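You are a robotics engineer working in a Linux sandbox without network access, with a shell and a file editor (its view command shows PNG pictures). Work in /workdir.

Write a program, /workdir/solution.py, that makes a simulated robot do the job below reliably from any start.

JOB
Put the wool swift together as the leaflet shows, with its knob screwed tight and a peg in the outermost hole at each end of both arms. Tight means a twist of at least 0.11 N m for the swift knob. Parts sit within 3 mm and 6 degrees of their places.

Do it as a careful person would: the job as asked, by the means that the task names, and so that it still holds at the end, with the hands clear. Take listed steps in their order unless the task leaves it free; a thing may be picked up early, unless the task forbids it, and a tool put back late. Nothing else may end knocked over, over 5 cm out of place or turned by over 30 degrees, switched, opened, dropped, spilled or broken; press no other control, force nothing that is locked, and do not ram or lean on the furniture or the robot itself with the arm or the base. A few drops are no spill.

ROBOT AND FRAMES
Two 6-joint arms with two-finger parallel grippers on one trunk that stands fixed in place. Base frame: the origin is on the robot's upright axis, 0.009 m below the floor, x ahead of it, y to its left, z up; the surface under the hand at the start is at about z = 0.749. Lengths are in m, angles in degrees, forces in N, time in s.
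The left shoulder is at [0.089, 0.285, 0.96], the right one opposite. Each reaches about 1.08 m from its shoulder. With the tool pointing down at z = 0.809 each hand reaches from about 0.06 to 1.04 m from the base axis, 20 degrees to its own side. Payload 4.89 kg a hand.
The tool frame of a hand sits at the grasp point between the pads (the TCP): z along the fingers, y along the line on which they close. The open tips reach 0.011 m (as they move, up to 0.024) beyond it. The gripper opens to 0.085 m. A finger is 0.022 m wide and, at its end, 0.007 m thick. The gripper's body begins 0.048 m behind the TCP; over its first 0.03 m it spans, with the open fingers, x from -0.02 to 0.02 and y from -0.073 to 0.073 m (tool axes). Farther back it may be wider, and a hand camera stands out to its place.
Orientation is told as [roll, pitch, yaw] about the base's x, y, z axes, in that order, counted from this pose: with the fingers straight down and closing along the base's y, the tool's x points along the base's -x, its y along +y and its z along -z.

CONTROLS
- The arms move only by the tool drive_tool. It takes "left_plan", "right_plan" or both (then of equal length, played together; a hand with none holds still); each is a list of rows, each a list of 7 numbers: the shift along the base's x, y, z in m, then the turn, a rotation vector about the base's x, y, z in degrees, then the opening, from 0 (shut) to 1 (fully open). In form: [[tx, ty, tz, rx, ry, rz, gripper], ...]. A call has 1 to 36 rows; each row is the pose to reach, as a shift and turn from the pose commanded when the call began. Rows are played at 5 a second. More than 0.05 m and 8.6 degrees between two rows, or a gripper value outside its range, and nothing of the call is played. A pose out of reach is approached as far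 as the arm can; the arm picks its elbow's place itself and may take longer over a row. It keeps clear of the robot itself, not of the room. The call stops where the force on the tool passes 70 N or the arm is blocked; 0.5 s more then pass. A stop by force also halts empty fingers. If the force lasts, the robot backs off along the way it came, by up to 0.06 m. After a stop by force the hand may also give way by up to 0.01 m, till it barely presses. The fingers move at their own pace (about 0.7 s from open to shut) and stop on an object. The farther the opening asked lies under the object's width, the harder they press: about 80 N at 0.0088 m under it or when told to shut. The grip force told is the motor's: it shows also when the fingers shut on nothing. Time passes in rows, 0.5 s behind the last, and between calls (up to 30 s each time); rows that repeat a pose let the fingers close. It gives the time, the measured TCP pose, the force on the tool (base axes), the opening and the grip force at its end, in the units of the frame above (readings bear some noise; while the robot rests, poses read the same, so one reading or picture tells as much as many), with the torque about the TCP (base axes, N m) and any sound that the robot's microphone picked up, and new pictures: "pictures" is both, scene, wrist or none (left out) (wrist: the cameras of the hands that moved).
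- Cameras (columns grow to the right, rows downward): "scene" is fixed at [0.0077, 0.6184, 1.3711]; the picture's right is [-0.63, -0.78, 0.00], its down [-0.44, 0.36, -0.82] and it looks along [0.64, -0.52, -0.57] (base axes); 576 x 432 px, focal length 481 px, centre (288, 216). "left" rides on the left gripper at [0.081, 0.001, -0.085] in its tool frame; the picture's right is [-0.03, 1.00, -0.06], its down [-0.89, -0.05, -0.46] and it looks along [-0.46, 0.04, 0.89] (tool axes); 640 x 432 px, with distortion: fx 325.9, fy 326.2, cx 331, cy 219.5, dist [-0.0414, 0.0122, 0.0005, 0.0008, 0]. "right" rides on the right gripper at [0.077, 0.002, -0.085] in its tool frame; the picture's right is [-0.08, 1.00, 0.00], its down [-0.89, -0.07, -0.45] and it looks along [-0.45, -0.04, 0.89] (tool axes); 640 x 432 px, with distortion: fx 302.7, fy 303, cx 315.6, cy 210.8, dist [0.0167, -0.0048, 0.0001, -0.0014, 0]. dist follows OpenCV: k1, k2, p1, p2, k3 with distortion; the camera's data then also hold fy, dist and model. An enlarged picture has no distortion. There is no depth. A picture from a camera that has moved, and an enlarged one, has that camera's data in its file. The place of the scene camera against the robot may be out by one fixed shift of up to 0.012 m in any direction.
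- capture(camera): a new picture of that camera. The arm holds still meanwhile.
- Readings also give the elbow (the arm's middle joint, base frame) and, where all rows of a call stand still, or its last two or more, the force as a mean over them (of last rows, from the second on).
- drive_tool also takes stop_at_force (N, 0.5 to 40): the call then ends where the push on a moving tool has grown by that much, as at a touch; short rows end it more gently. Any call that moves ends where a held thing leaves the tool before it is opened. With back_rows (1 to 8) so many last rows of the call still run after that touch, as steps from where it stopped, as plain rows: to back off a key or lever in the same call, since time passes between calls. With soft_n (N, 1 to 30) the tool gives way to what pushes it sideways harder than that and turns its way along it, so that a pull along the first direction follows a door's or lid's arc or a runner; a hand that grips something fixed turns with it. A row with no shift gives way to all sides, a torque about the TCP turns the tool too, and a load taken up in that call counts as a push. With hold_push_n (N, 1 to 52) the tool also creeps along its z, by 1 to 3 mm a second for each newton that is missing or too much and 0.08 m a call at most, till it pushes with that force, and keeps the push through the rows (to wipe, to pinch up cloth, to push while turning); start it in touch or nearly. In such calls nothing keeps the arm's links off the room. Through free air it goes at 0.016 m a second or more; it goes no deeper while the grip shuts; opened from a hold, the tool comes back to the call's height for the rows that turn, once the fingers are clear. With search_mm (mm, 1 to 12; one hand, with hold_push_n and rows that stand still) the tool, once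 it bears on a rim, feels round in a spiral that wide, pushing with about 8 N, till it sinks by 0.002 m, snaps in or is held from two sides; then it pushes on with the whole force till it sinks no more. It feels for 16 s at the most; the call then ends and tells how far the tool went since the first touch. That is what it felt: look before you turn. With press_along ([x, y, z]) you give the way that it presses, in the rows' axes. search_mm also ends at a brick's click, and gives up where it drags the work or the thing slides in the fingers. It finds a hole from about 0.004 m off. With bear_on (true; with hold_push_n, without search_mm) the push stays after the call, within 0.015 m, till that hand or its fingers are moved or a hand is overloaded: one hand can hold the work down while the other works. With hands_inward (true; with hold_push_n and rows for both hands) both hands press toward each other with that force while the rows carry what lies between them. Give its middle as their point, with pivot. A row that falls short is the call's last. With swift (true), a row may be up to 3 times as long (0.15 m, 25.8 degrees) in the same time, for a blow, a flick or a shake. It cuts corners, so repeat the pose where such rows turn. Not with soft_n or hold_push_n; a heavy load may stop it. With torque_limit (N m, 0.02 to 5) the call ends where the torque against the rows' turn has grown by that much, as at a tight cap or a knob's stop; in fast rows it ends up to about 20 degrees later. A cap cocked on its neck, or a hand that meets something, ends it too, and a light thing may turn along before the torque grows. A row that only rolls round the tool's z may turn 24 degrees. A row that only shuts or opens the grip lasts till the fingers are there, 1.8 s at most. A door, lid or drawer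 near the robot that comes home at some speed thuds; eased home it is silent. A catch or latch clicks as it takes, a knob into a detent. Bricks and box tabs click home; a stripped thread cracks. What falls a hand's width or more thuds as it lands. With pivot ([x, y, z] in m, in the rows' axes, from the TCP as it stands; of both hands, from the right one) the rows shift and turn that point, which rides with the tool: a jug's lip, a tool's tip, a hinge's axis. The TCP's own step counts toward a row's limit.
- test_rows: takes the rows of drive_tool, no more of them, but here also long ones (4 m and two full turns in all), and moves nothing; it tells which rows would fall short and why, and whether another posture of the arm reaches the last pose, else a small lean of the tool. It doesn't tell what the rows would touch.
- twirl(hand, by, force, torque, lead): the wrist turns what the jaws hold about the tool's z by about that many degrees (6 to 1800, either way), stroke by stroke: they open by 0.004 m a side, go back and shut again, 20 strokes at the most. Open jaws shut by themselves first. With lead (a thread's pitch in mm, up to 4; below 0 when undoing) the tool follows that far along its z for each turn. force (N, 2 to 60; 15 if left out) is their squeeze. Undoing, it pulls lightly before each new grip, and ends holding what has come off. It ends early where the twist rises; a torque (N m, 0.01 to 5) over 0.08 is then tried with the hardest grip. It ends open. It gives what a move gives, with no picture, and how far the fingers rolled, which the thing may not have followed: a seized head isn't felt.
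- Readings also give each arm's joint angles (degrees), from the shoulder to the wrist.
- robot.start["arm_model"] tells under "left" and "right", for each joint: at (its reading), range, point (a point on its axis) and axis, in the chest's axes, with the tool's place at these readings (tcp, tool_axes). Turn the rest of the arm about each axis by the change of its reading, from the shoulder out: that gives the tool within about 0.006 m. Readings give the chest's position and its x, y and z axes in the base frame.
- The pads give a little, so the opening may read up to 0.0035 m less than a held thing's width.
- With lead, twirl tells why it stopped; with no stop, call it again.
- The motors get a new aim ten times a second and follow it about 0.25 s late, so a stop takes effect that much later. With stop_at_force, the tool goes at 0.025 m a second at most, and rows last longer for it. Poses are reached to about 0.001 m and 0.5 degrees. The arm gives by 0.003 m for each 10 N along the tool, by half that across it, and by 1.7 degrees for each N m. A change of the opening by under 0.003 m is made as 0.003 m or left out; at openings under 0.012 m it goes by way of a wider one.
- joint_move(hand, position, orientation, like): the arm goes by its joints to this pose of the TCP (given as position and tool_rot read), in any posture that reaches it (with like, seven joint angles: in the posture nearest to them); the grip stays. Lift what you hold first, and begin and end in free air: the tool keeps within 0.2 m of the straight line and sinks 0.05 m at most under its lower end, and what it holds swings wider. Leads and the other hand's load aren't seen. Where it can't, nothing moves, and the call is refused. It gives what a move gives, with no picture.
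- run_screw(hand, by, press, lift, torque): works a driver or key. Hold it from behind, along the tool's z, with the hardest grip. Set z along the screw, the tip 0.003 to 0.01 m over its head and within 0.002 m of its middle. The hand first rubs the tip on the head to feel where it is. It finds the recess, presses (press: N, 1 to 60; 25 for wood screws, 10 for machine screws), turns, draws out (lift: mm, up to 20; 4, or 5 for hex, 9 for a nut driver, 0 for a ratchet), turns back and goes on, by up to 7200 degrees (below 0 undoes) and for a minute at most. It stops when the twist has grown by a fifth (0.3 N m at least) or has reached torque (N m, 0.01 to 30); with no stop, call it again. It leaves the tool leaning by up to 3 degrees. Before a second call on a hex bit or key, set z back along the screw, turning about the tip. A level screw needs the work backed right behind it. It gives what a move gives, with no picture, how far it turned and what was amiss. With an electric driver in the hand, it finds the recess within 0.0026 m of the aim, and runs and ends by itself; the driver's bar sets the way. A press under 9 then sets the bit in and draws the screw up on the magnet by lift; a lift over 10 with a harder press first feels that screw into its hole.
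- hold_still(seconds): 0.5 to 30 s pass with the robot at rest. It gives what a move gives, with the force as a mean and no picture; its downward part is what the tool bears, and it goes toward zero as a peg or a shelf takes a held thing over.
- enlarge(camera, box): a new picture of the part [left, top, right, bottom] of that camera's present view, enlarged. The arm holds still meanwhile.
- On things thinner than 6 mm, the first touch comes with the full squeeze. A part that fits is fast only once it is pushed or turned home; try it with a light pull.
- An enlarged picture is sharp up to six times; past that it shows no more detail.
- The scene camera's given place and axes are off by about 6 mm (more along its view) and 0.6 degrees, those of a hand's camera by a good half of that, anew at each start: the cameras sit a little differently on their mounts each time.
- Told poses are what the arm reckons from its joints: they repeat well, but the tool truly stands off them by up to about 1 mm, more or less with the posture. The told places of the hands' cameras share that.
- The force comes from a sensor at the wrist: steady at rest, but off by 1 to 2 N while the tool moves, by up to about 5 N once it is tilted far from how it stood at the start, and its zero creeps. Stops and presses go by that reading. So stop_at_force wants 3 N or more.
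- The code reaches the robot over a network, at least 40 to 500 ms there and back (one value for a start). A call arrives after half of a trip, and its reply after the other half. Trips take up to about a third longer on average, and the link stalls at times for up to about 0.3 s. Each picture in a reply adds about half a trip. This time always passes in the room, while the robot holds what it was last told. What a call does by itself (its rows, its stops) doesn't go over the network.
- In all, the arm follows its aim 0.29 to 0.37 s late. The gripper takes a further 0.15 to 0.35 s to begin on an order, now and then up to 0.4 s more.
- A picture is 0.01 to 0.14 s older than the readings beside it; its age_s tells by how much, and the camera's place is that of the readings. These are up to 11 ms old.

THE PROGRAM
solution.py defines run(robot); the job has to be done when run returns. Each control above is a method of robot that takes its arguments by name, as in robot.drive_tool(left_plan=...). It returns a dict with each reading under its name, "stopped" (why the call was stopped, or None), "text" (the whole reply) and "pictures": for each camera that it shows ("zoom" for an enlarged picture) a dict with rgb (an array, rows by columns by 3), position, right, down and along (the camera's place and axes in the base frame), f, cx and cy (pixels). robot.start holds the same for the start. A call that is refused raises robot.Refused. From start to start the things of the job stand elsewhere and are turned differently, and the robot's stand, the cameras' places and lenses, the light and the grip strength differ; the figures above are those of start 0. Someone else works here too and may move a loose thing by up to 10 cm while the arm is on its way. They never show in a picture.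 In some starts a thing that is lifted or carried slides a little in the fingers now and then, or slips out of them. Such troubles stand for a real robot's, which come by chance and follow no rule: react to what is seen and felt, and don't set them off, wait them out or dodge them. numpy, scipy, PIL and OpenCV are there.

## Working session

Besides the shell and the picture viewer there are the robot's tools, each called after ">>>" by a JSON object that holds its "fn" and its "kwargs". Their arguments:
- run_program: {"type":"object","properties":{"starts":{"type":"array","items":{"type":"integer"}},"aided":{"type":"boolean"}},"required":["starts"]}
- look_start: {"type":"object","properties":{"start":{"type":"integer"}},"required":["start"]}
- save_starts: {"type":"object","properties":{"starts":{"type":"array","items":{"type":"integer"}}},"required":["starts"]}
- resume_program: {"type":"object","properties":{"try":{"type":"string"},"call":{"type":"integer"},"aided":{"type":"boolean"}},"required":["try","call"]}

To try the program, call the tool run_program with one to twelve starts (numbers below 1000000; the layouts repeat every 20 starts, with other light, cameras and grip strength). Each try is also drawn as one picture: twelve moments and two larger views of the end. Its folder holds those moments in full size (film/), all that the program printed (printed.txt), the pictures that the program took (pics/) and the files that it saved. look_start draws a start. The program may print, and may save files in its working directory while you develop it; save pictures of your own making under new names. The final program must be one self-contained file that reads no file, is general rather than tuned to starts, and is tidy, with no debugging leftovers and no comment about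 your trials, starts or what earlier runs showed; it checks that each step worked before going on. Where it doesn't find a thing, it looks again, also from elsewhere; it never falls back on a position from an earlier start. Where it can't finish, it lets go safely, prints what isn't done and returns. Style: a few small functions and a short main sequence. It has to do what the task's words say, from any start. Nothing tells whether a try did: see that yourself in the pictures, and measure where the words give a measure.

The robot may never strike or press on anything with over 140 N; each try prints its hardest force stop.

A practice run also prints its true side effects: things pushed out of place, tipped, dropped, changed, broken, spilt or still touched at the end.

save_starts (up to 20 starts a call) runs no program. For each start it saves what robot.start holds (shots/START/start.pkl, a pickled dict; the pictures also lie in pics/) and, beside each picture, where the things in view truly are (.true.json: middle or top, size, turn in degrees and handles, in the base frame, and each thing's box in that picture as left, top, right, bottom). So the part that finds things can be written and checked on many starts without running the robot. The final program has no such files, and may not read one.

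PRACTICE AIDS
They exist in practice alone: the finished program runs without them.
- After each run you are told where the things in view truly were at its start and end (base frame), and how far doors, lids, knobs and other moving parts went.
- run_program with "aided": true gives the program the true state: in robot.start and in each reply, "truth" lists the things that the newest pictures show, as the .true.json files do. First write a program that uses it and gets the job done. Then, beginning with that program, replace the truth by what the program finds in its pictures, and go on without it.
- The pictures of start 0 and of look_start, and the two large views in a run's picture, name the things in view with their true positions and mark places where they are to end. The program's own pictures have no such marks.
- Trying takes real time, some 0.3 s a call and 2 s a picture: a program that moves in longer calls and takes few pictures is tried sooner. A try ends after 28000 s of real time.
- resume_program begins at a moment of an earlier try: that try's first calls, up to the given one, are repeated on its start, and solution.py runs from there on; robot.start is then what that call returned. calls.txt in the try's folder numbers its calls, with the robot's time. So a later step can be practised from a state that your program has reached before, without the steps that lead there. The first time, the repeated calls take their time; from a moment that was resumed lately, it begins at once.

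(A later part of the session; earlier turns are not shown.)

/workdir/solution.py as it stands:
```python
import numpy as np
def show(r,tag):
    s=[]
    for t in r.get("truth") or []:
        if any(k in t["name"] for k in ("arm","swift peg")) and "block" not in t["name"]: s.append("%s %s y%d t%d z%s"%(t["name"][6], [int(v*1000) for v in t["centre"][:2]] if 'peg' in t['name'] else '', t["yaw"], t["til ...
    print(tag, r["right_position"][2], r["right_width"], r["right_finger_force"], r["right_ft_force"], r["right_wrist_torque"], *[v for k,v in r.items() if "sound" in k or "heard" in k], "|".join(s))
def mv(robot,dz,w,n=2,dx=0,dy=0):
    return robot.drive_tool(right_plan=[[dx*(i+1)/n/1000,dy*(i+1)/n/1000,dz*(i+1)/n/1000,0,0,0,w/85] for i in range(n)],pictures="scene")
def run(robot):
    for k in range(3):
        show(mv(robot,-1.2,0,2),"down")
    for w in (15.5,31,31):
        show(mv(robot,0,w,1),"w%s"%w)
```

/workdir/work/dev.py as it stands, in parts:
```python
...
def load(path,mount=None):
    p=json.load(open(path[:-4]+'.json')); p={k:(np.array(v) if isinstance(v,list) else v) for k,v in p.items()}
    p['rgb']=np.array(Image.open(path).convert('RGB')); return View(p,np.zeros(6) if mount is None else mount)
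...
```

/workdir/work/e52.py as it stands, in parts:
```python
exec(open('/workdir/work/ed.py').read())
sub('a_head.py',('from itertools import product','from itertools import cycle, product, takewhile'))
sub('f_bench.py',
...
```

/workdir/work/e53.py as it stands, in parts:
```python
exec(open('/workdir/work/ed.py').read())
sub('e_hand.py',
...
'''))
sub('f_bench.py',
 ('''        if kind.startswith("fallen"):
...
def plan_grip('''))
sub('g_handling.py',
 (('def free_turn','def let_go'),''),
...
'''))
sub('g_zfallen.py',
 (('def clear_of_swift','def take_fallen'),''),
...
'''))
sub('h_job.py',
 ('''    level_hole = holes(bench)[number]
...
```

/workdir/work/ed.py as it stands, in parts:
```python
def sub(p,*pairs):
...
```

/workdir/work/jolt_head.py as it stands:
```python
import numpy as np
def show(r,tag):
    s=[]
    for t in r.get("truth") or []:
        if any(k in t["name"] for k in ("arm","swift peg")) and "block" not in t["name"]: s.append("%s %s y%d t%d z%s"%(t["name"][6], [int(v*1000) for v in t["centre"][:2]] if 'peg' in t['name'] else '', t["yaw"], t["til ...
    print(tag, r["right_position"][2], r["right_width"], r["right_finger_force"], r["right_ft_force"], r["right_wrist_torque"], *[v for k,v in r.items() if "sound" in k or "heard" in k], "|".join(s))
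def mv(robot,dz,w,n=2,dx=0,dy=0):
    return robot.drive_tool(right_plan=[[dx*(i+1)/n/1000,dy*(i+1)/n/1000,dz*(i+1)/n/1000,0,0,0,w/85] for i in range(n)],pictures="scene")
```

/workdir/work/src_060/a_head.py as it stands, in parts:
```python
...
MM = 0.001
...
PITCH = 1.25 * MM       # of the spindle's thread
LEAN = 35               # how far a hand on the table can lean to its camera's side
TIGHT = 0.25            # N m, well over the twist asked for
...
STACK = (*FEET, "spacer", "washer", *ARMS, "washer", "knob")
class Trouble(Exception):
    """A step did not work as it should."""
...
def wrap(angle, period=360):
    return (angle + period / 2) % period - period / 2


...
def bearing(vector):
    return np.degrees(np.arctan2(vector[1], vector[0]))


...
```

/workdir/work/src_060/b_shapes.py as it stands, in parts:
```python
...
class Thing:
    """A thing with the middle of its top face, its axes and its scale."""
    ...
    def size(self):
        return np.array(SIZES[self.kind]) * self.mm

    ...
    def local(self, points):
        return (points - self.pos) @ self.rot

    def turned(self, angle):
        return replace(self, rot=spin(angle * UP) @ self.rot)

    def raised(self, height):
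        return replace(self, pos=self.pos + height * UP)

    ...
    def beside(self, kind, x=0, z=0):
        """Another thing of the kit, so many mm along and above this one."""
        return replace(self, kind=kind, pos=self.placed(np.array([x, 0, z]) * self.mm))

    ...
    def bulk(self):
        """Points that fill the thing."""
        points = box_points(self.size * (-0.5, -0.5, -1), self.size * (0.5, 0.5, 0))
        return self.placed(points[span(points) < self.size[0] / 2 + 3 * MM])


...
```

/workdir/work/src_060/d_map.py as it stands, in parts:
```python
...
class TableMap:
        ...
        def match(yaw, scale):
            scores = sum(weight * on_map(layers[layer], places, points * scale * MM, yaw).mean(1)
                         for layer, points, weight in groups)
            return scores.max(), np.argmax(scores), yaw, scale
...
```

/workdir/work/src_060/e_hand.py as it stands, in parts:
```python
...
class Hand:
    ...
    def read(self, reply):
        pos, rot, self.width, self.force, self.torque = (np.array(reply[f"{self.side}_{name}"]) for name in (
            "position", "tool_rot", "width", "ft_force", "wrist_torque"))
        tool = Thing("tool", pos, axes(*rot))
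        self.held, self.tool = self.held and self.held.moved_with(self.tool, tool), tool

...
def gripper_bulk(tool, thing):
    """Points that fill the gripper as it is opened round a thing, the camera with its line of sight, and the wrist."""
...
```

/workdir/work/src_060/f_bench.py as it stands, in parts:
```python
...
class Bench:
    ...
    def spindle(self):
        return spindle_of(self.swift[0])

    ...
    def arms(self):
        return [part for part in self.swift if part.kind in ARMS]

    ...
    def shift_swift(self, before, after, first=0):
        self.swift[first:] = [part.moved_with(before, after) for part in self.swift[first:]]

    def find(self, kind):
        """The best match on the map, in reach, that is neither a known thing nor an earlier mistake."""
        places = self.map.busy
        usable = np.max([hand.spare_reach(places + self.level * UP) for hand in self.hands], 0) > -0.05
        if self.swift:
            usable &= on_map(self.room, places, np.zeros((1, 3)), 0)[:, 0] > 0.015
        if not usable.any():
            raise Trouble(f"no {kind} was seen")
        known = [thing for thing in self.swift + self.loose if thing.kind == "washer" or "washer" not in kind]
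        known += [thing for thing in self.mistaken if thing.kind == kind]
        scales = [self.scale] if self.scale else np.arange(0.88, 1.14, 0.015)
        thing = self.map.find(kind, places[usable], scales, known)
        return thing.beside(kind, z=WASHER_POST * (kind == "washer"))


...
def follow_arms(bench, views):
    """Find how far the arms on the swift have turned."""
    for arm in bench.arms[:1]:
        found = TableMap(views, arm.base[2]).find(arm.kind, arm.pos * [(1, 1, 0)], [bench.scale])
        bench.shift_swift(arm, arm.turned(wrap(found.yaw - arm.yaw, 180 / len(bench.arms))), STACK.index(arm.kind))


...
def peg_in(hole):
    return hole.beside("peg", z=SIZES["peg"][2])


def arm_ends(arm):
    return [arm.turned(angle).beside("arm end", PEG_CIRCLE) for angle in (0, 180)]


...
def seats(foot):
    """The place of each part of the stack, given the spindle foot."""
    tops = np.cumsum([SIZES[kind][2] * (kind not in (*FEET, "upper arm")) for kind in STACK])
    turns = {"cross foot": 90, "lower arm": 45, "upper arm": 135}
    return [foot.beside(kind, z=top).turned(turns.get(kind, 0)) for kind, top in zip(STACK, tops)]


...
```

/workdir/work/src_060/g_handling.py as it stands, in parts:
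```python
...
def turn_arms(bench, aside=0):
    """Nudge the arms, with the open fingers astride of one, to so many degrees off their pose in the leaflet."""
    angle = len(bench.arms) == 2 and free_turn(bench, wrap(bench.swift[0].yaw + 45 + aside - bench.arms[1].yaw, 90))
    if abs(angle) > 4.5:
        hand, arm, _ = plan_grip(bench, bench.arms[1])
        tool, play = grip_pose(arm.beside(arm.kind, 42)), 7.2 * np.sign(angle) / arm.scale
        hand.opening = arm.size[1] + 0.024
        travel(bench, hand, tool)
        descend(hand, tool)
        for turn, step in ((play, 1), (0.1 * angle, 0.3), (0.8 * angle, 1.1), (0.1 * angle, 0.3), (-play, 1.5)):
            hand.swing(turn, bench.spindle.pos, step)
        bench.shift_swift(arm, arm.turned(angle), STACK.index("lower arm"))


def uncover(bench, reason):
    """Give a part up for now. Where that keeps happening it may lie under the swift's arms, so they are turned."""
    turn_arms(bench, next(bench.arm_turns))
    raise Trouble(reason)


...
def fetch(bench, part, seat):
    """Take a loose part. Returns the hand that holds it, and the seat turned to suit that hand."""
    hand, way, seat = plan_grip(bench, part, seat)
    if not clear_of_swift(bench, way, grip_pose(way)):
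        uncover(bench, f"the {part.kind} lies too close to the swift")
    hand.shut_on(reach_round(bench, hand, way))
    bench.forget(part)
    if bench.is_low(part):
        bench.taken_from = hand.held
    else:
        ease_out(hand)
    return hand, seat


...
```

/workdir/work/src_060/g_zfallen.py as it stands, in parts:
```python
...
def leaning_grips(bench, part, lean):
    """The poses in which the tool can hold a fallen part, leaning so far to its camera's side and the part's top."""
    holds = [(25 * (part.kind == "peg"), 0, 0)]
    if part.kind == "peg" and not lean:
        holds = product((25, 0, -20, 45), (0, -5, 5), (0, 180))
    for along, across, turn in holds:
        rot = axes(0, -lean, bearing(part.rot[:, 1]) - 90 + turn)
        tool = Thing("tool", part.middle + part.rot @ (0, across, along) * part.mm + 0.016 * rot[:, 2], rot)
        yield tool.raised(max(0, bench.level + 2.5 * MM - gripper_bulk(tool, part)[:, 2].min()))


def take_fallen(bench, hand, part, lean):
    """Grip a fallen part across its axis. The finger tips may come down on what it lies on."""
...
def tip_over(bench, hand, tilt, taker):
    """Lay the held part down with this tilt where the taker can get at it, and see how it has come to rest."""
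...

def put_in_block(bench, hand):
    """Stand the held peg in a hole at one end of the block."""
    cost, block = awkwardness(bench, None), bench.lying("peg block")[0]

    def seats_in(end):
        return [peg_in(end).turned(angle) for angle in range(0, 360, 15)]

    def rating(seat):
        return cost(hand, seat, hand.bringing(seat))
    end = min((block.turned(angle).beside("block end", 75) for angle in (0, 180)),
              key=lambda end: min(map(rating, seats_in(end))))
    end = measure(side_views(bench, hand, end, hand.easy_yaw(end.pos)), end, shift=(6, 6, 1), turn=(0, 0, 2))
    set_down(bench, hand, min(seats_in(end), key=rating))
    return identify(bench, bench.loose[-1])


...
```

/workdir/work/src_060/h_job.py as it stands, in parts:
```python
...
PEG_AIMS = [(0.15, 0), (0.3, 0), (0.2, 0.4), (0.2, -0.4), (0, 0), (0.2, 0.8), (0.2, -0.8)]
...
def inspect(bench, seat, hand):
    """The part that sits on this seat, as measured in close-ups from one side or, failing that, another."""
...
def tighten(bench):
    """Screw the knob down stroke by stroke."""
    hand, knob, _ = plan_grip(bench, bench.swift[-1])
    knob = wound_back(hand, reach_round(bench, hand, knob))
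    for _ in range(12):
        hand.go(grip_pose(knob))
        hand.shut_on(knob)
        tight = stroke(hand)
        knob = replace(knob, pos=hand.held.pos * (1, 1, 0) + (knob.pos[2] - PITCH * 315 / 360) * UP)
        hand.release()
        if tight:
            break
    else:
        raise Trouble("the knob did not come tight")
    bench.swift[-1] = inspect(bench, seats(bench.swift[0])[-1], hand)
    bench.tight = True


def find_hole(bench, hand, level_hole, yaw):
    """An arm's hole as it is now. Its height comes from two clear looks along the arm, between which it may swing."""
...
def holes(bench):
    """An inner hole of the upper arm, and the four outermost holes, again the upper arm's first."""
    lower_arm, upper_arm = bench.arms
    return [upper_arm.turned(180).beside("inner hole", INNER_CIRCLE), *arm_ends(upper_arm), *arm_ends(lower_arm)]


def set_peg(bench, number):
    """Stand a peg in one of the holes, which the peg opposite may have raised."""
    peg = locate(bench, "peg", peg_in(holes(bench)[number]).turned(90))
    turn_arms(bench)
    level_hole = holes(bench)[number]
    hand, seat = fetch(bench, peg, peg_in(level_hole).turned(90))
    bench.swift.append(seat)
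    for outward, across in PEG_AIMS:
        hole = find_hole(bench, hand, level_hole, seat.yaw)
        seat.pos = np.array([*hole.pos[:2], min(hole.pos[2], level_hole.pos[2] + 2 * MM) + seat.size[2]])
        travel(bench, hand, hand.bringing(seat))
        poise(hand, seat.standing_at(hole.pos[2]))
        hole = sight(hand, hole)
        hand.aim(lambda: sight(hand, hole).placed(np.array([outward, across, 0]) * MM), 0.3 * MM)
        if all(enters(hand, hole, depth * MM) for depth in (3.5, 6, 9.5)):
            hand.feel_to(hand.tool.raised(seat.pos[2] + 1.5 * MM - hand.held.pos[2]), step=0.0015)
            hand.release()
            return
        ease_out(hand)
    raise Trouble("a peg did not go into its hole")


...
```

>>> {"fn": "resume_program", "kwargs": {"try": "061_start185", "call": 585, "aided": true}}

```text
start 185: the program ran to its end; ended at 1164 s after 6 calls; force stops 0; side effects: the hand isn't clear of sw peg3; picture: runs/064_start185/film.png
truly, at the start (base frame, m): 
truly, at the end (base frame, m): swift spindle foot middle [0.602, -0.119, 0.777], turned -176.0 degrees; swift cross foot middle [0.602, -0.119, 0.744], turned 95.0 degrees; swift spacer middle [0.603, -0.119, 0.769], turned 134.0 degrees; swift arm middle [0.602, -0.119, 0.797], turned -130.0 degrees; swift arm middle [0.602, -0.119, 0.797], turned -40.0 degrees; swift washer middle [0.602, -0.119, 0.806], turned 178.0 degrees; swift peg middle [0.716, 0.016, 0.841], turned -115.0 degrees; swift peg middle [0.738, -0.233, 0.841], turned -15.0 degrees; swift peg middle [0.489, -0.255, 0.841], turned 155.0 degrees; swift knob middle [0.602, -0.119, 0.82], turned -90.0 degrees; swift peg block middle [0.817, -0.374, 0.745], turned -97.0 degrees
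down 0.9031 0.0152 90.4 [-1.2, -0.5, 0.0] [0.04, -0.18, 0.0] a  y-130 t1 z[788, 806]|a  y-40 t179 z[789, 804]|p [716, 17] y-115 t1 z[789, 890]|p [739, -233] y-15 t1 z[790, 892]|p [489, -255] y155 t0 z[793, 894]
down 0.9013 0.0152 90.8 [-1.5, -0.6, 0.2] [0.07, -0.19, -0.01] a  y-130 t0 z[789, 805]|a  y-40 t180 z[789, 804]|p [716, 16] y-115 t0 z[790, 891]|p [738, -233] y-15 t0 z[790, 892]|p [489, -255] y155 t0 z[791, 892]
down 0.9005 0.0152 91.1 [-1.0, -0.4, 0.9] [0.04, -0.14, 0.01] a  y-130 t0 z[789, 805]|a  y-40 t180 z[789, 804]|p [716, 16] y-115 t0 z[791, 892]|p [738, -233] y-15 t0 z[790, 892]|p [489, -255] y155 t0 z[790, 891]
w15.5 0.9005 0.0155 0.1 [-1.2, -0.8, 1.0] [0.09, -0.16, 0.0] a  y-130 t0 z[789, 804]|a  y-40 t180 z[789, 804]|p [716, 16] y-115 t0 z[790, 892]|p [738, -233] y-15 t0 z[790, 892]|p [489, -255] y155 t0 z[790, 892]
w31 0.9005 0.0314 0.0 [-0.8, -0.6, 0.8] [0.06, -0.1, 0.01] a  y-130 t0 z[789, 804]|a  y-40 t180 z[789, 804]|p [716, 16] y-115 t0 z[790, 892]|p [738, -233] y-15 t0 z[790, 892]|p [489, -255] y155 t0 z[790, 892]
w31 0.9005 0.0314 0.1 [-0.6, -0.7, 0.5] [0.08, -0.08, 0.0] a  y-130 t0 z[789, 804]|a  y-40 t180 z[789, 804]|p [716, 16] y-115 t0 z[790, 892]|p [738, -233] y-15 t0 z[790, 892]|p [489, -255] y155 t0 z[790, 892]
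```

```bash
cd /workdir && cat >> work/jolt_head.py <<'E'
def state(r):
    T=[t for t in r["truth"] if t["name"] in ("swift arm","swift peg")]
    return np.array([[t["yaw"],t["tilt"],*np.multiply(t["centre"],1000)] for t in T])
def cycles(robot,offsets,seat=-3.9,hand="right"):
    r=mv(robot,seat,0,4); z=0; s=state(r); out=[]
    for o in offsets:
        robot.drive_tool(right_plan=[[0]*7]*2)
        n=int(abs(o-z))+2; robot.drive_tool(right_plan=[[0,0,(o-z)*(i+1)/n/1000,0,0,0,0] for i in range(n)]); z=o
        r=mv(robot,0,31,6); t=state(r)
        d=np.abs((t-s+180)%360-180).max(0) if t.shape==s.shape else np.full(5,99)
        out.append("%s:%d"%(o,d[0])); s=t
        if d[2:].max()>5: out.append("JOLT"); break
    print(*out)
E
cat work/jolt_head.py > solution.py; cat >> solution.py <<'E'
def run(robot):
    cycles(robot,[0]*5+[-1]*6+[1]*6+[-2]*6+[2]*6+[-4]*6+[3]*6+[4]*6)
E
```

```text
(no output)
```

>>> {"fn": "resume_program", "kwargs": {"try": "061_start185", "call": 585, "aided": true}}

```text
start 185: the program ran to its end; ended at 1297 s after 73 calls; force stops 0; side effects: sw peg3 was dropped, not set down; picture: runs/065_start185/film.png
truly, at the start (base frame, m): 
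truly, at the end (base frame, m): swift spindle foot middle [0.604, -0.117, 0.777], turned -175.0 degrees; swift cross foot middle [0.604, -0.117, 0.744], turned 95.0 degrees; swift spacer middle [0.605, -0.117, 0.769], turned 134.0 degrees; swift arm middle [0.605, -0.117, 0.797], turned -143.0 degrees; swift arm middle [0.605, -0.117, 0.797], turned -51.0 degrees; swift washer middle [0.605, -0.117, 0.807], turned 166.0 degrees; swift peg middle [0.873, -0.279, 0.753], turned 40.0 degrees; swift peg middle [0.709, -0.258, 0.838], turned -7.0 degrees; swift peg middle [0.521, 0.08, 0.766], turned 142.0 degrees; swift peg middle [0.459, -0.227, 0.842], turned 82.0 degrees; swift knob middle [0.604, -0.117, 0.82], turned -88.0 degrees; swift peg block middle [0.817, -0.374, 0.745], turned -97.0 degrees
0:0 0:0 0:0 0:0 0:0 -1:0 -1:0 -1:0 -1:1 -1:0 -1:0 1:0 1:0 1:0 1:0 1:1 1:0 -2:1 -2:0 -2:1 -2:0 -2:0 -2:0 2:99 JOLT
```

```bash
cd /workdir && cat work/jolt_head.py > solution.py; cat >> solution.py <<'E'
def run(robot):
    cycles(robot,[-2]*8+[-2.5]*6+[-3]*6+[-4]*6+[-5]*6+[-6]*6+[1.3]*6+[1.6]*6)
E
```

```text
(no output)
```

>>> {"fn": "resume_program", "kwargs": {"try": "061_start185", "call": 585, "aided": true}}

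```text
start 185: the program ran to its end; ended at 1383 s after 118 calls; force stops 0; side effects: sw peg2 on the floor; sw peg3 on the floor; picture: runs/066_start185/film.png
truly, at the start (base frame, m): 
truly, at the end (base frame, m): swift spindle foot middle [0.606, -0.122, 0.777], turned -175.0 degrees; swift cross foot middle [0.606, -0.121, 0.744], turned 95.0 degrees; swift spacer middle [0.606, -0.122, 0.769], turned 134.0 degrees; swift arm middle [0.606, -0.122, 0.797], turned 175.0 degrees; swift arm middle [0.606, -0.122, 0.798], turned -96.0 degrees; swift washer middle [0.606, -0.122, 0.807], turned 123.0 degrees; swift peg middle [0.786, -0.14, 0.836], turned 160.0 degrees; swift peg middle [0.584, -0.299, 0.838], turned -81.0 degrees; swift peg middle [0.341, -0.169, 0.003], turned 4.0 degrees; swift knob middle [0.606, -0.122, 0.82], turned -88.0 degrees; swift peg block middle [0.817, -0.374, 0.745], turned -97.0 degrees
-2:0 -2:0 -2:0 -2:0 -2:0 -2:0 -2:0 -2:0 -2.5:0 -2.5:0 -2.5:0 -2.5:0 -2.5:0 -2.5:0 -3:0 -3:0 -3:0 -3:0 -3:0 -3:0 -4:0 -4:0 -4:0 -4:0 -4:0 -4:0 -5:0 -5:0 -5:0 -5:0 -5:0 -5:0 -6:0 -6:0 -6:0 -6:0 -6:1 -6:1 1.3:148 JOLT
```

```bash
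cd /workdir && python - <<'E'
s=open('work/jolt_head.py').read()
s=s.replace("""        robot.drive_tool(right_plan=[[0]*7]*2)
""","""        if z: robot.drive_tool(right_plan=[[0,0,-z/1000,0,0,0,31/85]]*3); z=0
        robot.drive_tool(right_plan=[[0]*7]*2)
""")
open('work/jolt_head.py','w').write(s)
E
cat work/jolt_head.py > solution.py; cat >> solution.py <<'E'
def run(robot):
    cycles(robot,[-1]*8+[-2]*10+[-3]*10+[-4]*8+[1]*6+[-6]*6+[2]*8+[3]*8)
E
```

```text
(no output)
```

>>> {"fn": "resume_program", "kwargs": {"try": "061_start185", "call": 585, "aided": true}}

```text
start 185: the program ran to its end; ended at 1314 s after 84 calls; force stops 0; side effects: sw peg3 was dropped, not set down; picture: runs/067_start185/film.png
truly, at the start (base frame, m): 
truly, at the end (base frame, m): swift spindle foot middle [0.6, -0.116, 0.777], turned -176.0 degrees; swift cross foot middle [0.6, -0.116, 0.744], turned 94.0 degrees; swift spacer middle [0.601, -0.116, 0.769], turned 135.0 degrees; swift arm middle [0.6, -0.116, 0.797], turned -142.0 degrees; swift arm middle [0.6, -0.116, 0.797], turned -53.0 degrees; swift washer middle [0.6, -0.116, 0.807], turned 175.0 degrees; swift peg middle [0.834, -0.088, 0.742], turned 32.0 degrees; swift peg middle [0.694, -0.28, 0.742], turned -40.0 degrees; swift peg middle [0.491, 0.023, 0.836], turned 112.0 degrees; swift peg middle [0.459, -0.225, 0.832], turned 113.0 degrees; swift knob middle [0.6, -0.116, 0.82], turned -89.0 degrees; swift peg block middle [0.817, -0.374, 0.745], turned -97.0 degrees
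-1:0 -1:0 -1:0 -1:0 -1:0 -1:0 -1:0 -1:0 -2:0 -2:0 -2:0 -2:0 -2:0 -2:0 -2:0 -2:0 -2:0 -2:0 -3:0 -3:0 -3:99 JOLT
```

```bash
cd /workdir && cat > work/raise.py <<'E'
exec(open('/workdir/work/dev.py').read())
import re
for run in sorted(sum([glob.glob('/workdir/runs/%s_*'%a) for a in sys.argv[1:]],[])):
    r=pickle.load(open(run+'/rec.pkl','rb')); F=r['fits']; S=r['states']; out=[]; cur=None
    for l in open(run+'/log.txt'):
        if l.startswith('== set_peg'):
            num=l.split()[2]; st=S[int(l.split()[-1])]; sw=[Thing(*t) for t in st[4]]; arm=sw[4 if num in '34' else 5]; cur=[num,None]; out.append(cur)
            hs=[sw[5].turned(180).beside("inner hole",130),*arm_ends(sw[5]),*arm_ends(sw[4])]; lv=hs[int(num)]
        m=re.match(r"\s+FIT (\d+)",l)
        if m and cur:
            g,vs,kw,t,q,who=F[int(m[1])]
            if tuple(kw.get('shift',()))==(1.5,2,1): cur[1]=(t[1][2]-arm.pos[2])*1000; cur[2:]=[(lv.pos[2]-arm.pos[2])*1000, lv.local(t[1])[1]*1000]
    print(run[-3:],'s%.2f'%st[2],'arms z %.1f %.1f'%tuple((sw[k].pos[2]-st[1]-75*sw[k].mm)*1000 for k in (4,5)),' '.join('%s:%5.1f'%(c[0],c[1]) for c in out[:5] if c[1] is not None), '| y',*['%.0f'%c[3] for c in out[:5] if c[1] is not None])
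E
python work/raise.py 056 057 060
```

```text
133 s0.97 arms z 0.0 -0.1 0: -0.6 1:  0.6 2:  0.4 3:  0.7 4:  2.1 | y -5 -1 -6 -1 -3
134 s0.94 arms z 0.3 0.3 0: -0.3 1: -0.2 2:  0.1 3: -0.2 4:  0.7 | y -2 -0 -3 -0 -4
135 s1.03 arms z 1.2 0.4 0: -0.1 1:  0.3 2:  0.2 3: -1.3 4: -0.3 | y -2 2 -2 0 3
136 s1.00 arms z 0.0 -0.3 0: -0.6 1:  0.7 2:  0.8 3:  0.2 4:  0.9 | y -1 1 -0 2 -1
137 s1.00 arms z 0.0 -0.3  | y
138 s1.06 arms z 0.1 0.9 0: -0.9 1: -0.8 2: -0.3 3:  0.7 4:  1.3 | y -7 -3 -8 -5 -4
139 s0.95 arms z -0.2 -0.5 0:  0.5 1:  0.5 2:  1.0 3: -0.2 4:  1.2 | y -1 0 -1 -3 2
140 s0.97 arms z -0.3 -0.5 0:  0.4 1:  1.0 2:  0.6 3:  1.2 | y -8 -5 -11 -5
141 s1.06 arms z -0.6 0.4 0: -0.7 1:  0.1 2: -0.5 3:  1.4 4:  2.6 | y -7 -5 -9 -6 -6
142 s1.07 arms z -0.1 0.4 0: -1.0 1:  0.4 2: -0.1 3:  0.7 4:  2.4 | y -4 -3 -6 -4 -3
143 s0.99 arms z -0.0 -0.2 0: -0.1 1:  0.4 2:  0.4 3:  0.7 4:  0.7 | y -4 -10 -6 -5 -11
144 s1.02 arms z 0.1 -0.1 0: -0.5 1:  0.1 2: -0.2 3: -0.2 4:  1.1 | y -2 4 -2 1 -2
137 s1.05 arms z 0.5 0.0 0: -0.2 1:  0.2 2: -0.6 3: -0.0 4:  1.5 | y -3 3 -2 3 -1
140 s0.97 arms z -0.1 0.0 0: -0.4 1:  0.2 2: -0.1 3:  0.4 4:  1.1 | y -0 -4 -0 -1 -4
145 s0.92 arms z 0.8 0.3 0: -0.1 1:  0.0 2:  0.7 3: -0.6 4:  0.3 | y -2 1 -1 -1 2
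146 s1.01 arms z 0.5 -0.3 0:  0.5 1:  0.5 2:  1.2 3: -0.5 4: -0.1 | y 1 -3 1 1 -1
147 s1.00 arms z -0.3 -0.2 0: -0.4 1:  0.1 2: -0.2 3:  0.5 4:  1.6 | y 2 -2 2 0 -3
148 s0.95 arms z -0.2 -0.5 0:  0.2 1:  0.6 2:  0.5 3:  0.3 4:  1.1 | y -13 -3 -15 -9 -10
149 s1.03 arms z 1.1 0.5 0: -0.1 1:  0.6 2:  0.6 3: -0.5 4:  0.6 | y -2 -0 -1 -2 0
150 s1.03 arms z 0.3 0.6 0: -0.9 1: -0.4 2: -0.3 3: -0.1 4:  1.1 | y 1 -1 1 3 1
151 s1.03 arms z 0.6 0.4 0: -0.8 1:  0.0 2:  0.5 3:  0.6 4:  0.2 | y -2 1 -1 -1 3
152 s0.93 arms z -0.2 -1.0 0:  0.8 1:  0.9 2:  1.2 3:  0.5 4:  1.9 | y 2 -5 1 -2 -3
157 s1.05 arms z 0.4 0.6 0: -0.9 1:  0.2 2: -0.2 3:  0.7 4:  1.6 | y -3 4 -2 0 0
162 s1.05 arms z 0.4 0.6  | y
163 s0.99 arms z -0.2 -0.5 0:  0.4 1:  0.7 2:  0.7 3:  0.2 4:  1.1 | y 2 -1 2 -0 -1
164 s1.02 arms z 0.5 -0.2 0: -0.1 1:  0.0 2: -0.1 3: -0.6 4:  1.1 | y -4 3 -2 2 -3
165 s0.93 arms z 0.2 0.0 0: -0.5 1: -0.3 2:  0.0 3: -0.8 4:  0.1 | y -2 -2 -3 -4 -1
166 s1.01 arms z -0.2 -0.5 0:  0.8 1:  0.5 2:  1.6 3:  0.3 4:  0.5 | y 2 -5 2 1 -3
167 s1.00 arms z 0.1 -0.2 0: -0.6 1: -0.1 2:  0.0 3:  0.3 | y -2 0 -4 -3
168 s0.95 arms z 0.3 -0.4 0: -0.4 1:  0.3 2:  0.3 3: -0.6 4:  0.6 | y -8 -4 -10 -8 -6
169 s1.04 arms z 1.2 -0.3 0:  0.4 1:  1.1 2:  1.6 3: -0.6 4: -0.3 | y -1 1 -1 1 3
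170 s1.03 arms z 0.4 0.5 0: -1.1 1: -0.2 2: -0.6 3:  0.3 4:  1.4 | y 1 -3 0 0 -2
171 s1.03 arms z 0.4 0.0 0:  0.2 1:  0.8 2:  0.8 3: -0.7 4:  0.6 | y -3 1 -2 -1 -1
172 s0.92 arms z 0.3 -0.3 0:  0.3 1:  1.4 2:  0.7 3:  0.9 4:  1.8 | y -4 -1 -5 -1 -3
173 s0.97 arms z 0.8 0.6 0: -0.2 1: -1.0 2: -0.9 3:  0.4 4: -0.2 | y -3 2 -3 -1 -0
174 s0.94 arms z 0.0 -0.9 0:  0.6 1:  0.9 2:  1.0 3: -0.0 4:  1.0 | y 1 -2 1 0 -2
```

```bash
cd /workdir && grep -l TRUTH runs/0[345]*/log.txt | tr '\n' ' '; cat > work/rel.py <<'E'
import glob,re,sys,numpy as np
A={}
for run in sorted(sum([glob.glob('/workdir/runs/%s_*'%a) for a in sys.argv[1:]],[])):
    try: L=open(run+'/log.txt').read().split('\n')
    except: continue
    num=None; pegs=[]; w0=0; out=[]; before=None
    for l in L:
        if l.startswith('== set_peg'): num=l.split()[2]
        m=re.match(r"\s+TRUTH swift peg \[(.*?)\] \S+ (\S+) \[(.*?)\]",l)
        if m: c=np.array(m[1].split(','),float); z=np.array(m[3].split(','),float); pegs.append((c,(c[2]+z.sum())/3))
        m=re.match(r"\s*(\d+)\s+[\d.]+ ([lr]) n=(\d+) \[(.*?)\] \[(.*?)\] w(\S+) F \[(.*?)\]",l)
        if not m: continue
        p=np.array(m[4].split(),float); w=float(m[6])
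        near=[z for c,z in pegs if np.hypot(*(c-p)[:2])<0.006]
        if num and w0<20 and w>25 and p[2]>0.87 and near and before: out.append('%s:%.1f'%(num,(before-near[-1])*1000)); A.setdefault(num,[]).append((before-near[-1])*1000)
        before=near[-1] if near else None; w0=w
    if out: print(run[-12:],*out)
for k in A: print(k,len(A[k]),np.median(A[k]).round(1),np.std(A[k]).round(1))
E
python work/rel.py 04? 05?
```

```text
runs/033_start46/log.txt runs/033_start5008/log.txt runs/033_start5017/log.txt runs/033_start5024/log.txt runs/033_start5036/log.txt runs/033_start5050/log.txt runs/033_start5058/log.txt runs/033_start5067/log.txt runs/033_start5068/log.txt runs/033_start5074/log.txt runs/033_start5090/log.txt runs/033_start5099/log.txt runs/036_start46/log.txt runs/036_start5001/log.txt runs/036_start5002/log.txt runs/036_start5003/log.txt runs/036_start5005/log.txt runs/036_start5009/log.txt runs/036_start5011/log.txt runs/036_start5012/log.txt runs/036_start5024/log.txt runs/036_start5036/log.txt runs/036_start5058/log.txt runs/036_start5074/log.txt runs/040_start5001/log.txt runs/040_start5002/log.txt runs/040_start5012/log.txt runs/040_start5013/log.txt runs/040_start5014/log.txt runs/040_start5015/log.txt runs/040_start5016/log.txt runs/040_start5019/log.txt runs/040_start5020/log.txt runs/040_start5024/log.txt runs/040_start5036/log.txt runs/040_start5058/log.txt runs/046_start107/log.txt runs/047_start107/log.txt runs/049_start101/log.txt runs/049_start107/log.txt runs/049_start112/log.txt runs/049_start113/log.txt runs/049_start114/log.txt runs/049_start115/log.txt runs/049_start116/log.txt runs/049_start118/log.txt runs/049_start121/log.txt runs/049_start122/log.txt runs/049_start5019/log.txt runs/049_start5024/log.txt runs/051_start100/log.txt runs/051_start102/log.txt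 runs/051_start103/log.txt runs/051_start104/log.txt runs/051_start105/log.txt runs/051_start106/log.txt runs/051_start107/log.txt runs/051_start108/log.txt runs/051_start109/log.txt runs/051_start110/log.txt runs/051_start111/log.txt runs/051_start125/log.txt runs/052_start102/log.txt runs/054_start103/log.txt runs/054_start105/log.txt runs/054_start106/log.txt runs/054_start107/log.txt runs/054_start110/log.txt runs/054_start111/log.txt runs/054_start112/log.txt runs/054_start113/log.txt runs/054_start114/log.txt runs/054_start115/log.txt runs/059_start133/log.txt runs/059_start134/log.txt runs/059_start135/log.txt runs/059_start136/log.txt runs/059_start137/log.txt runs/059_start138/log.txt runs/059_start141/log.txt runs/059_start162/log.txt 40_start5001 arm:93.3 arm:1.0 arm:1.3 arm:2.0 arm:1.7
40_start5002 arm:0.0 arm:2.0
40_start5012 arm:87.3 arm:2.3 arm:1.7 arm:2.0 arm:3.0
40_start5013 arm:0.0 arm:1.0 arm:2.7 arm:2.0
40_start5014 arm:0.0 arm:0.3 arm:-0.7 arm:1.3
40_start5015 arm:79.0 arm:0.0
40_start5016 arm:73.0 arm:1.3 arm:1.7 arm:1.0 arm:2.0
40_start5019 arm:0.0 arm:12.3 arm:0.0 arm:2.0 arm:3.0
40_start5020 arm:0.0 arm:1.3 arm:1.3 arm:2.0
40_start5024 arm:75.3 arm:10.0 arm:4.3 arm:1.3 arm:1.7
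40_start5036 arm:0.0 arm:2.3 arm:1.3 arm:2.0
40_start5058 arm:0.0 arm:0.7 arm:1.7 arm:0.3
046_start107 arm:1.7 arm:3.3 arm:0.0
047_start107 arm:0.0 arm:0.0 arm:0.0 arm:0.0 arm:0.0 arm:0.0 arm:0.0 arm:0.0
049_start101 inner:2.0 arm:2.3 arm:2.0 inner:1.0 inner:0.0 inner:0.0 inner:1.3 inner:0.0 arm:3.0
049_start107 inner:1.0 arm:1.3 arm:1.7 inner:1.3 inner:1.3 inner:2.0 inner:1.7 inner:0.0 inner:1.3 inner:6.3 arm:2.3 arm:2.0
049_start112 arm:12.0 arm:3.7 arm:1.0
049_start113 inner:1.7 arm:2.3 arm:2.0 inner:0.0 inner:1.7 inner:1.3 inner:1.7 inner:2.0 inner:1.7 inner:0.0 arm:1.7 arm:2.0
049_start114 inner:1.7 arm:2.0 arm:0.7 inner:1.7 inner:1.3 inner:0.0 inner:1.0 inner:0.0 inner:1.7 inner:0.0 arm:1.0 arm:2.0
049_start115 inner:2.0 arm:-0.7 arm:2.0 inner:1.7 inner:2.0 inner:2.0 inner:2.3 inner:1.0 inner:0.7 inner:2.0 arm:2.0 arm:1.0
049_start116 inner:2.0 arm:1.0 arm:1.0 inner:1.0 inner:1.0 inner:1.0 inner:1.0 inner:1.3 inner:1.0 inner:1.0 arm:2.0 arm:1.0
049_start118 inner:1.3 arm:3.0 arm:2.3 inner:1.7 inner:1.3 inner:2.3 inner:1.3 inner:1.7 inner:1.7 inner:2.3 arm:3.3 arm:2.0
049_start121 inner:0.7 arm:1.0 arm:0.7 inner:0.0 inner:0.7 inner:1.0 inner:1.0 inner:0.0 inner:1.3 inner:1.0 arm:1.3 arm:1.7
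049_start122 inner:1.3 arm:1.3 arm:1.7 inner:0.3 inner:0.0 inner:0.0 inner:1.3 inner:0.3 inner:1.0 inner:0.0 arm:0.0 arm:2.3 arm:1.3
49_start5019 inner:1.0 arm:2.0 arm:1.0 inner:2.0 inner:1.0 inner:12.0 inner:2.0 inner:0.0 inner:1.7 inner:0.0 arm:2.0 arm:2.0
49_start5024 inner:1.7 arm:1.0 arm:1.7 inner:1.3 inner:2.0 inner:0.0 inner:2.0 inner:0.0 inner:2.0 inner:1.7 arm:2.3 arm:2.3
051_start103 0:1.0 1:2.0 2:3.0 3:3.0 0:1.7
051_start104 0:2.3 1:2.0 2:2.0 3:3.0 4:3.0
051_start106 0:0.0 0:1.7 1:3.3 2:2.7 3:2.7
051_start108 0:3.0 1:1.7 2:185.0 2:2.0 3:3.0 4:2.0
051_start109 0:3.3 1:272.0 1:2.0 2:3.0 3:1.3 4:2.7
051_start110 0:1.3 1:3.0 2:0.7 3:0.0
051_start125 0:0.7 1:3.3 2:3.3 3:3.3
054_start103 0:1.7 1:2.7 2:0.0 3:2.7 4:192.3 4:3.0
054_start105 0:2.7 1:2.3 2:2.3 3:2.3
054_start107 0:2.3 1:2.7 2:2.7 3:0.0 1:0.0
054_start110 0:0.0 0:1.7 1:1.0 2:2.0 3:-0.7 4:2.0
054_start111 0:2.7 1:2.3 2:2.3 3:1.0 4:1.7
054_start112 0:180.7 0:2.7 1:1.7 2:2.0 3:1.0 4:2.3
054_start113 0:2.3 1:0.7 2:2.7 3:3.0
arm 107 1.7 17.1
inner 86 1.3 1.5
0 18 2.0 41.0
1 16 2.2 65.4
2 15 2.3 45.6
3 14 2.5 1.3
4 8 2.5 62.8
```

```bash
cd /workdir && for r in 041 048 050 056 057 060 061; do for d in runs/${r}_*; do if grep -q "slipped\|Not done" $d/printed.txt; then echo "$(basename $d) $(grep -c Trouble $d/printed.txt) $(grep -m1 -o 'the .* slipped' $d/printed.txt) x$(grep -c slipped $d/printed.txt) $(grep -o 'Not done' $d/printed.txt)"; fi; done; done; cat work/drop2.py
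```

```text
041_start101 8  x0 Not done
041_start102 1 the lower arm slipped x1 
041_start107 4 the upper arm slipped x2 
041_start108 3 the spindle foot slipped x2 
041_start110 1 the washer slipped x1 
048_start101 8 the cross foot slipped x2 Not done
048_start117 1 the spindle foot slipped x1 
048_start118 8  x0 Not done
048_start120 1 the upper arm slipped x1 
050_start101 2 the cross foot slipped x2 
050_start125 8 the washer slipped x2 Not done
050_start132 1 the washer slipped x1 
056_start137 12 the cross foot slipped x2 Not done
057_start149 1 the washer slipped x1 
057_start157 1 the washer slipped x1 
057_start162 12 the upper arm slipped x1 Not done
060_start164 12  x0 Not done
060_start167 12 the peg slipped x1 Not done
060_start169 1 the lower arm slipped x1 
061_start178 12 the washer slipped x1 Not done
061_start181 12 the upper arm slipped x1 Not done
061_start185 12  x0 Not done
# practice only: open the fingers on the n-th fetch of a kind, somewhere on the way, to exercise the recovery
_fetches, _pending = {}, []
_fetch0 = fetch
def fetch(bench, part, seat):
    r = _fetch0(bench, part, seat)
    _fetches[part.kind] = _fetches.get(part.kind, 0) + 1
    if (part.kind, _fetches[part.kind]) in _drops(np.random.default_rng(int(bench.level * 1e6))): _pending.append(part.kind)
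    return r
_go0 = Hand.go
def _dropping_go(self, tool, step=0.04, **kw):
    if self.held and _pending and traceback.extract_stack()[-2].name == "travel":
        kind = _pending.pop(); rng = np.random.default_rng(int(self.tool.pos[0] * 1e5))
        way = self.way_to(tool, step)[:30]; k = 0 if rng.random() < 0.35 else int(rng.uniform(0.1, 0.9) * len(way))
        turns = Rotation.from_euler("xyz", way[:, 3:], degrees=True)
        rows = np.hstack([way[:, :3] - way[0, :3], (turns * turns[0].inv()).as_rotvec(degrees=True)])[1:k + 3]
        if k: self.read(self.robot.drive_tool(**{self.side + "_plan": [[*map(float, r), float(self.opening / FULL_OPENING) * (i >= k - 2)] for i, r in enumerate(rows)]}))
        self.held = None; self.release(); log("DROP", kind, k, self.tool.pos); print("(dropped %s %s)" % (kind, self.tool.pos.round(2)))
        raise Slip(f"the {kind} slipped out of the fingers")
    return _go0(self, tool, step, **kw)
Hand.go = _dropping_go
```

```bash
cd /workdir && for r in 057_start148 056_start140 056_start143 060_start168 056_start133; do echo $r; awk '/== tighten/{f=1} f&&/FIT/{print} /== set_peg/{exit}' runs/$r/log.txt | cut -c1-130; awk '/== tighten/{f=1} f&&/== inspect/{print} /== set_peg/{exit}' runs/$r/log.txt; grep "FIT.*spindle n=2" runs/$r/log.txt | tail -2 | cut -c1-130;  done
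```

```text
057_start148
  FIT 131 knob n=1 q=0.75 [ 0.6187 -0.0956  0.8448] d [ 0.6 -0.2  0. ] r [0.  0.  0.2] yaw 45.4 s 0.952
  FIT 132 knob n=2 q=0.62 [ 0.6222 -0.0952  0.8384] d [3.2 3.8 1.3] r [ 0.   0.  -2.7] yaw -39.8 s 0.952
  FIT 133 knob n=2 q=0.62 [ 0.6222 -0.0952  0.8384] d [4.5 2.3 1.3] r [ 0.   0.  19.6] yaw 4.9 s 0.952
== inspect knob right call 432
  FIT 97 spindle n=2 q=0.93 [ 0.6172 -0.0964  0.827 ] d [-0.2 -0.2 -0.3] r [0. 0. 0.] yaw -37.2 s 0.952
  FIT 124 spindle n=2 q=0.85 [ 0.6173 -0.0963  0.8276] d [0.  0.2 0.5] r [0. 0. 0.] yaw -37.2 s 0.952
056_start140
  FIT 88 knob n=1 q=0.76 [ 0.5846 -0.2083  0.8579] d [-0.   0.1  0. ] r [0. 0. 0.] yaw 35.4 s 0.972
  FIT 89 knob n=2 q=0.72 [ 0.5882 -0.2083  0.8501] d [1.  3.4 0.9] r [ 0.   0.  -6.7] yaw -72.4 s 0.972
  FIT 90 knob n=2 q=0.71 [ 0.5883 -0.2083  0.8501] d [2.2 2.7 0.9] r [ 0.   0.  15.5] yaw -27.7 s 0.972
== inspect knob right call 382
  FIT 73 spindle n=2 q=0.86 [ 0.5847 -0.2084  0.839 ] d [ 0.1  0.1 -0. ] r [0. 0. 0.] yaw -65.7 s 0.972
  FIT 81 spindle n=2 q=0.92 [ 0.5848 -0.2088  0.8394] d [ 0.4 -0.1  0.4] r [0. 0. 0.] yaw -65.7 s 0.972
056_start143
  FIT 99 knob n=1 q=0.77 [ 0.6177 -0.1994  0.854 ] d [ 0.2 -0.   0. ] r [0.  0.  0.1] yaw -11.8 s 0.991
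  FIT 100 knob n=2 q=0.66 [ 0.6203 -0.1991  0.8479] d [ 0.9 -2.9  2.3] r [ 0.   0.  -0.1] yaw 80.3 s 0.991
  FIT 101 knob n=2 q=0.68 [ 0.6203 -0.1991  0.8478] d [-0.3 -3.   2.3] r [  0.    0.  -21.9] yaw 81.1 s 0.991
== inspect knob right call 421
  FIT 84 spindle n=2 q=0.94 [ 0.6178 -0.1995  0.8353] d [ 0.1 -0.1 -0.6] r [0. 0. 0.] yaw 80.4 s 0.991
  FIT 92 spindle n=2 q=0.88 [ 0.6172 -0.1995  0.8357] d [-0.1  0.5  0.3] r [0. 0. 0.] yaw 80.4 s 0.991
060_start168
  FIT 115 knob n=1 q=0.76 [ 0.6182 -0.0963  0.8445] d [-0.  -0.6  0. ] r [0.  0.  0.1] yaw 45.1 s 0.950
  FIT 116 knob n=2 q=0.80 [ 0.6207 -0.0963  0.8382] d [2.4 1.4 1.4] r [ 0.   0.  -1.4] yaw -39.4 s 0.950
  FIT 117 knob n=2 q=0.80 [ 0.6207 -0.0963  0.8382] d [2.8 0.4 1.4] r [ 0.  0. 21.] yaw 5.5 s 0.950
== inspect knob right call 424
  FIT 98 spindle n=2 q=0.88 [ 0.6183 -0.096   0.827 ] d [ 0.1 -0.1 -0.3] r [0. 0. 0.] yaw -37.9 s 0.950
  FIT 108 spindle n=2 q=0.93 [ 0.6179 -0.096   0.8274] d [-0.3 -0.2  0.4] r [0. 0. 0.] yaw -37.9 s 0.950
056_start133
  FIT 90 knob n=1 q=0.76 [ 0.6248 -0.0082  0.841 ] d [-0.8  0.4  0. ] r [ 0.  0. -0.] yaw 45.9 s 0.970
  FIT 91 knob n=2 q=0.74 [ 0.6269 -0.0064  0.8334] d [0.7 2.2 1.5] r [  0.    0.  -13.5] yaw -48.0 s 0.970
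  FIT 92 knob n=2 q=0.74 [ 0.6269 -0.0064  0.8334] d [1.5 1.8 1.5] r [0. 0. 9.] yaw -3.1 s 0.970
== inspect knob right call 405
  FIT 75 spindle n=2 q=0.96 [ 0.6248 -0.0079  0.8223] d [ 0.2 -0.2  0.3] r [0. 0. 0.] yaw -34.5 s 0.970
  FIT 83 spindle n=2 q=0.92 [ 0.625  -0.0078  0.8222] d [ 0.1  0.2 -0.1] r [0. 0. 0.] yaw -34.5 s 0.970
```

```bash
cd /workdir && cat work/ed.py && python - <<'E'
exec(open('work/ed.py').read())
sub('f_bench.py',
('''    def find(self, kind):
        """The best match on the map, in reach''','''    def swing_arms(self, angle):
        self.shift_swift(self.arms[0], self.arms[0].turned(angle), STACK.index("lower arm"))

    def find(self, kind):
        """The best match on the map, in reach'''),
('''        bench.shift_swift(arm, arm.turned(wrap(found.yaw - arm.yaw, 180 / len(bench.arms))), STACK.index(arm.kind))''',
 '''        bench.swing_arms(wrap(found.yaw - arm.yaw, 180 / len(bench.arms)))'''))
sub('g_handling.py',
('''        bench.shift_swift(arm, arm.turned(angle), STACK.index("lower arm"))''','''        bench.swing_arms(angle)'''),
('''        uncover(bench, f"the {part.kind} lies too close to the swift")
    hand.shut_on''','''        draw_out(bench, hand, part)
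        raise Trouble(f"the {part.kind} had to be moved away from the swift")
    hand.shut_on'''))
sub('g_zfallen.py',
('''    holds = [(25 * (part.kind == "peg"), 0, 0)]
''','''    holds = [(25 * (part.kind == "peg"), 0, turn) for turn in range(0, 360, 360 if part.tilt > 6 else 15)]
    lowest = bench.level + min(2.5 * MM, np.ptp(part.bulk()[:, 2]) - 5.5 * MM)
'''),
('''        yield tool.raised(max(0, bench.level + 2.5 * MM - gripper_bulk(tool, part)[:, 2].min()))''',
 '''        yield tool.raised(max(0, lowest - gripper_bulk(tool, part)[:, 2].min()))'''),
('''def put_in_block(bench, hand):''','''def draw_out(bench, hand, part):
    """Move a part to an open place from where only a leaning hand can get at it."""
    take_fallen(bench, hand, part, LEAN)
    tip_over(bench, hand, 0, hand)


def put_in_block(bench, hand):'''))
sub('h_job.py',
('''    bench.swift[-1] = inspect(bench, seats(bench.swift[0])[-1], hand)
    bench.tight = True''','''    seat = seats(bench.swift[0])[-1]
    knob = inspect(bench, seat, hand)
    bench.shift_swift(seat, replace(seat, pos=np.append(knob.pos[:2], seat.pos[2])))
    bench.swift[-1], bench.tight = knob, True'''),
('''    """Stand a peg in one of the holes, which the peg opposite may have raised."""''',
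 '''    """Stand a peg in one of the holes. It is let go only where the arm bears it, as a rocking arm throws pegs out."""'''),
('''    level_hole = holes(bench)[number]
    hand, seat = fetch(bench, peg, peg_in(level_hole).turned(90))
    bench.swift.append(seat)
    for outward, across in PEG_AIMS:
        hole = find_hole(bench, hand, level_hole, seat.yaw)
        seat.pos = np.array([*hole.pos[:2], min(hole.pos[2], level_hole.pos[2] + 2 * MM) + seat.size[2]])
''','''    hand, seat = fetch(bench, peg, peg_in(holes(bench)[number]).turned(90))
    bench.swift.append(seat)
    for outward, across in PEG_AIMS:
        level_hole = holes(bench)[number]
        hole = find_hole(bench, hand, level_hole, seat.yaw)
        bench.swing_arms(wrap(bearing(hole.pos - bench.spindle.pos) - level_hole.yaw))
        top = min(hole.pos[2], level_hole.pos[2] + 2 * MM) + seat.size[2] - SAG
        bench.swift[-1] = seat = replace(seat, pos=np.append(hole.pos[:2], top))
'''),
('''seat.pos[2] + 1.5 * MM - hand.held.pos[2]), step=0.0015)''','''top - hand.held.pos[2]), step=0.001)'''))
sub('a_head.py',('''LEAN = 35 ''','''SAG = 0.8 * MM          # of an arm's end under a peg
LEAN = 35 '''))
E
sh build.sh; python work/names.py; python work/seg.py 060_start163 270 300 | grep -v FIT | cut -c1-120
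```

```text
def sub(p,*pairs):
    p='/workdir/src/'+p; s=open(p).read()
    for a,b in pairs:
        if isinstance(a,tuple):
            i=s.index(a[0]); j=s.index(a[1],i) if a[1] else len(s); s=s[:i]+b+s[j:]
        else:
            assert s.count(a)==1,(p,a,s.count(a)); s=s.replace(a,b)
    open(p,'w').write(s)
1658 solution.py
undefined set()
unused set() {'_eye', '_'}
long [1602, 1603, 1611, 1646, 1650, 1656, 1658]
270 477.3 l n=4 [ 0.6083 -0.1978 0.8701] [-0.2, 0.6, -24.2] w31.6 F [0.3 0.7 0. ] Tz 0.01
271 478.2 l n=1 [ 0.6083 -0.1978 0.8701] [-0.2, 0.6, -24.3] w31.6 F [0.5 0.7 0.2] Tz 0.01
272 481.4 l n=13 [ 0.6085 -0.1977 0.8421] [-0.2, 0.6, -24.3] w31.6 F [-0.1 0.2 0.7] Tz 0.02 sf stopped in row 13 (left h
273 483.3 l n=4 [ 0.6085 -0.1977 0.8421] [-0.2, 0.6, -24.3] w48.4 F [0. 0.1 0.1] Tz 0.01
== inspect washer left call 273
274 484.9 l n=4 [ 0.6083 -0.1977 0.9044] [-0.2, 0.6, -24.3] w48.4 F [-0.1 0.4 -0.5] Tz -0.01
275 486.2 l n=3 [ 0.6159 -0.2563 0.9051] [-0.3, 0.2, -24.3] w48.4 F [ 0.4 0.8 -0.4] Tz 0.01
277 487.8 l n=4 [ 0.6571 -0.1652 0.9049] [0.1, 0.0, -24.2] w48.4 F [ 0.2 0.3 -0.1] Tz 0.01
== turn_arms call 278
== add_part call 278
== locate knob knob call 278
279 491.0 l n=10 [0.8041 0.1496 0.9048] [0.2, -0.2, 3.9] w48.4 F [-0.4 0.2 -0.3] Tz 0.0
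281 492.8 l n=5 [0.7953 0.2842 0.9048] [0.2, -0.2, 3.9] w48.4 F [ 0.2 0. -0.3] Tz 0.01
== fetch knob knob call 282
283 495.1 l n=3 [0.7864 0.2166 0.9053] [-0.2, 0.1, 13.8] w48.4 F [ 0.4 1.3 -0.2] Tz 0.01
284 500.2 l n=22 [0.7872 0.2173 0.8018] [-0.2, 0.1, 13.8] w48.4 F [0.3 1.1 0.5] Tz 0.01 sf
286 502.6 l n=7 [0.7867 0.2163 0.7736] [0.2, -0.2, 14.3] w48.4 F [-0.1 0.7 0.1] Tz 0.01 sf
287 504.8 l n=4 [0.7867 0.2163 0.7737] [0.2, -0.2, 14.3] w30.5 F [0.1 0.8 0. ] Tz 0.01
288 506.9 l n=7 [0.7867 0.2162 0.9197] [0.2, -0.2, 14.3] w30.5 F [ 0. 0.8 -1. ] Tz 0.0
289 510.8 l n=16 [ 0.6446 -0.1407 0.9204] [0.1, 0.2, 123.0] w30.5 F [ 0.6 0.8 -0.2] Tz 0.01
291 512.8 l n=5 [ 0.5417 -0.2073 0.9204] [0.0, 0.2, 122.9] w30.5 F [ 0.4 1.1 -0.4] Tz 0.01
== put left knob 0.8354398655105661 call 292
293 514.6 l n=3 [ 0.6084 -0.1975 0.9193] [-0.2, -0.5, 122.9] w30.5 F [-0.4 0.6 -0.3] Tz 0.01
294 516.5 l n=6 [ 0.6095 -0.1985 0.8947] [0.2, -0.2, 122.9] w30.5 F [ 0.4 1. -0.3] Tz 0.02 sf
296 518.8 l n=5 [ 0.6086 -0.1991 0.8768] [0.2, -0.2, 122.9] w30.5 F [ 0.4 1.1 -0.1] Tz 0.02 sf
297 520.3 l n=4 [ 0.6087 -0.198 0.8771] [0.2, -0.3, 122.9] w30.5 F [ 0.2 0.9 -0.1] Tz 0.01
298 521.9 l n=4 [ 0.6098 -0.1991 0.8772] [0.2, -0.2, 122.9] w30.5 F [0.3 1.3 0. ] Tz 0.02
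299 523.4 l n=4 [ 0.6093 -0.1989 0.877 ] [0.2, -0.2, 122.9] w30.5 F [-0.1 0.8 -0.9] Tz 0.01
300 524.3 l n=1 [ 0.6094 -0.1989 0.8771] [0.2, -0.2, 122.9] w30.5 F [ 0.2 1. -0.8] Tz 0.01
```

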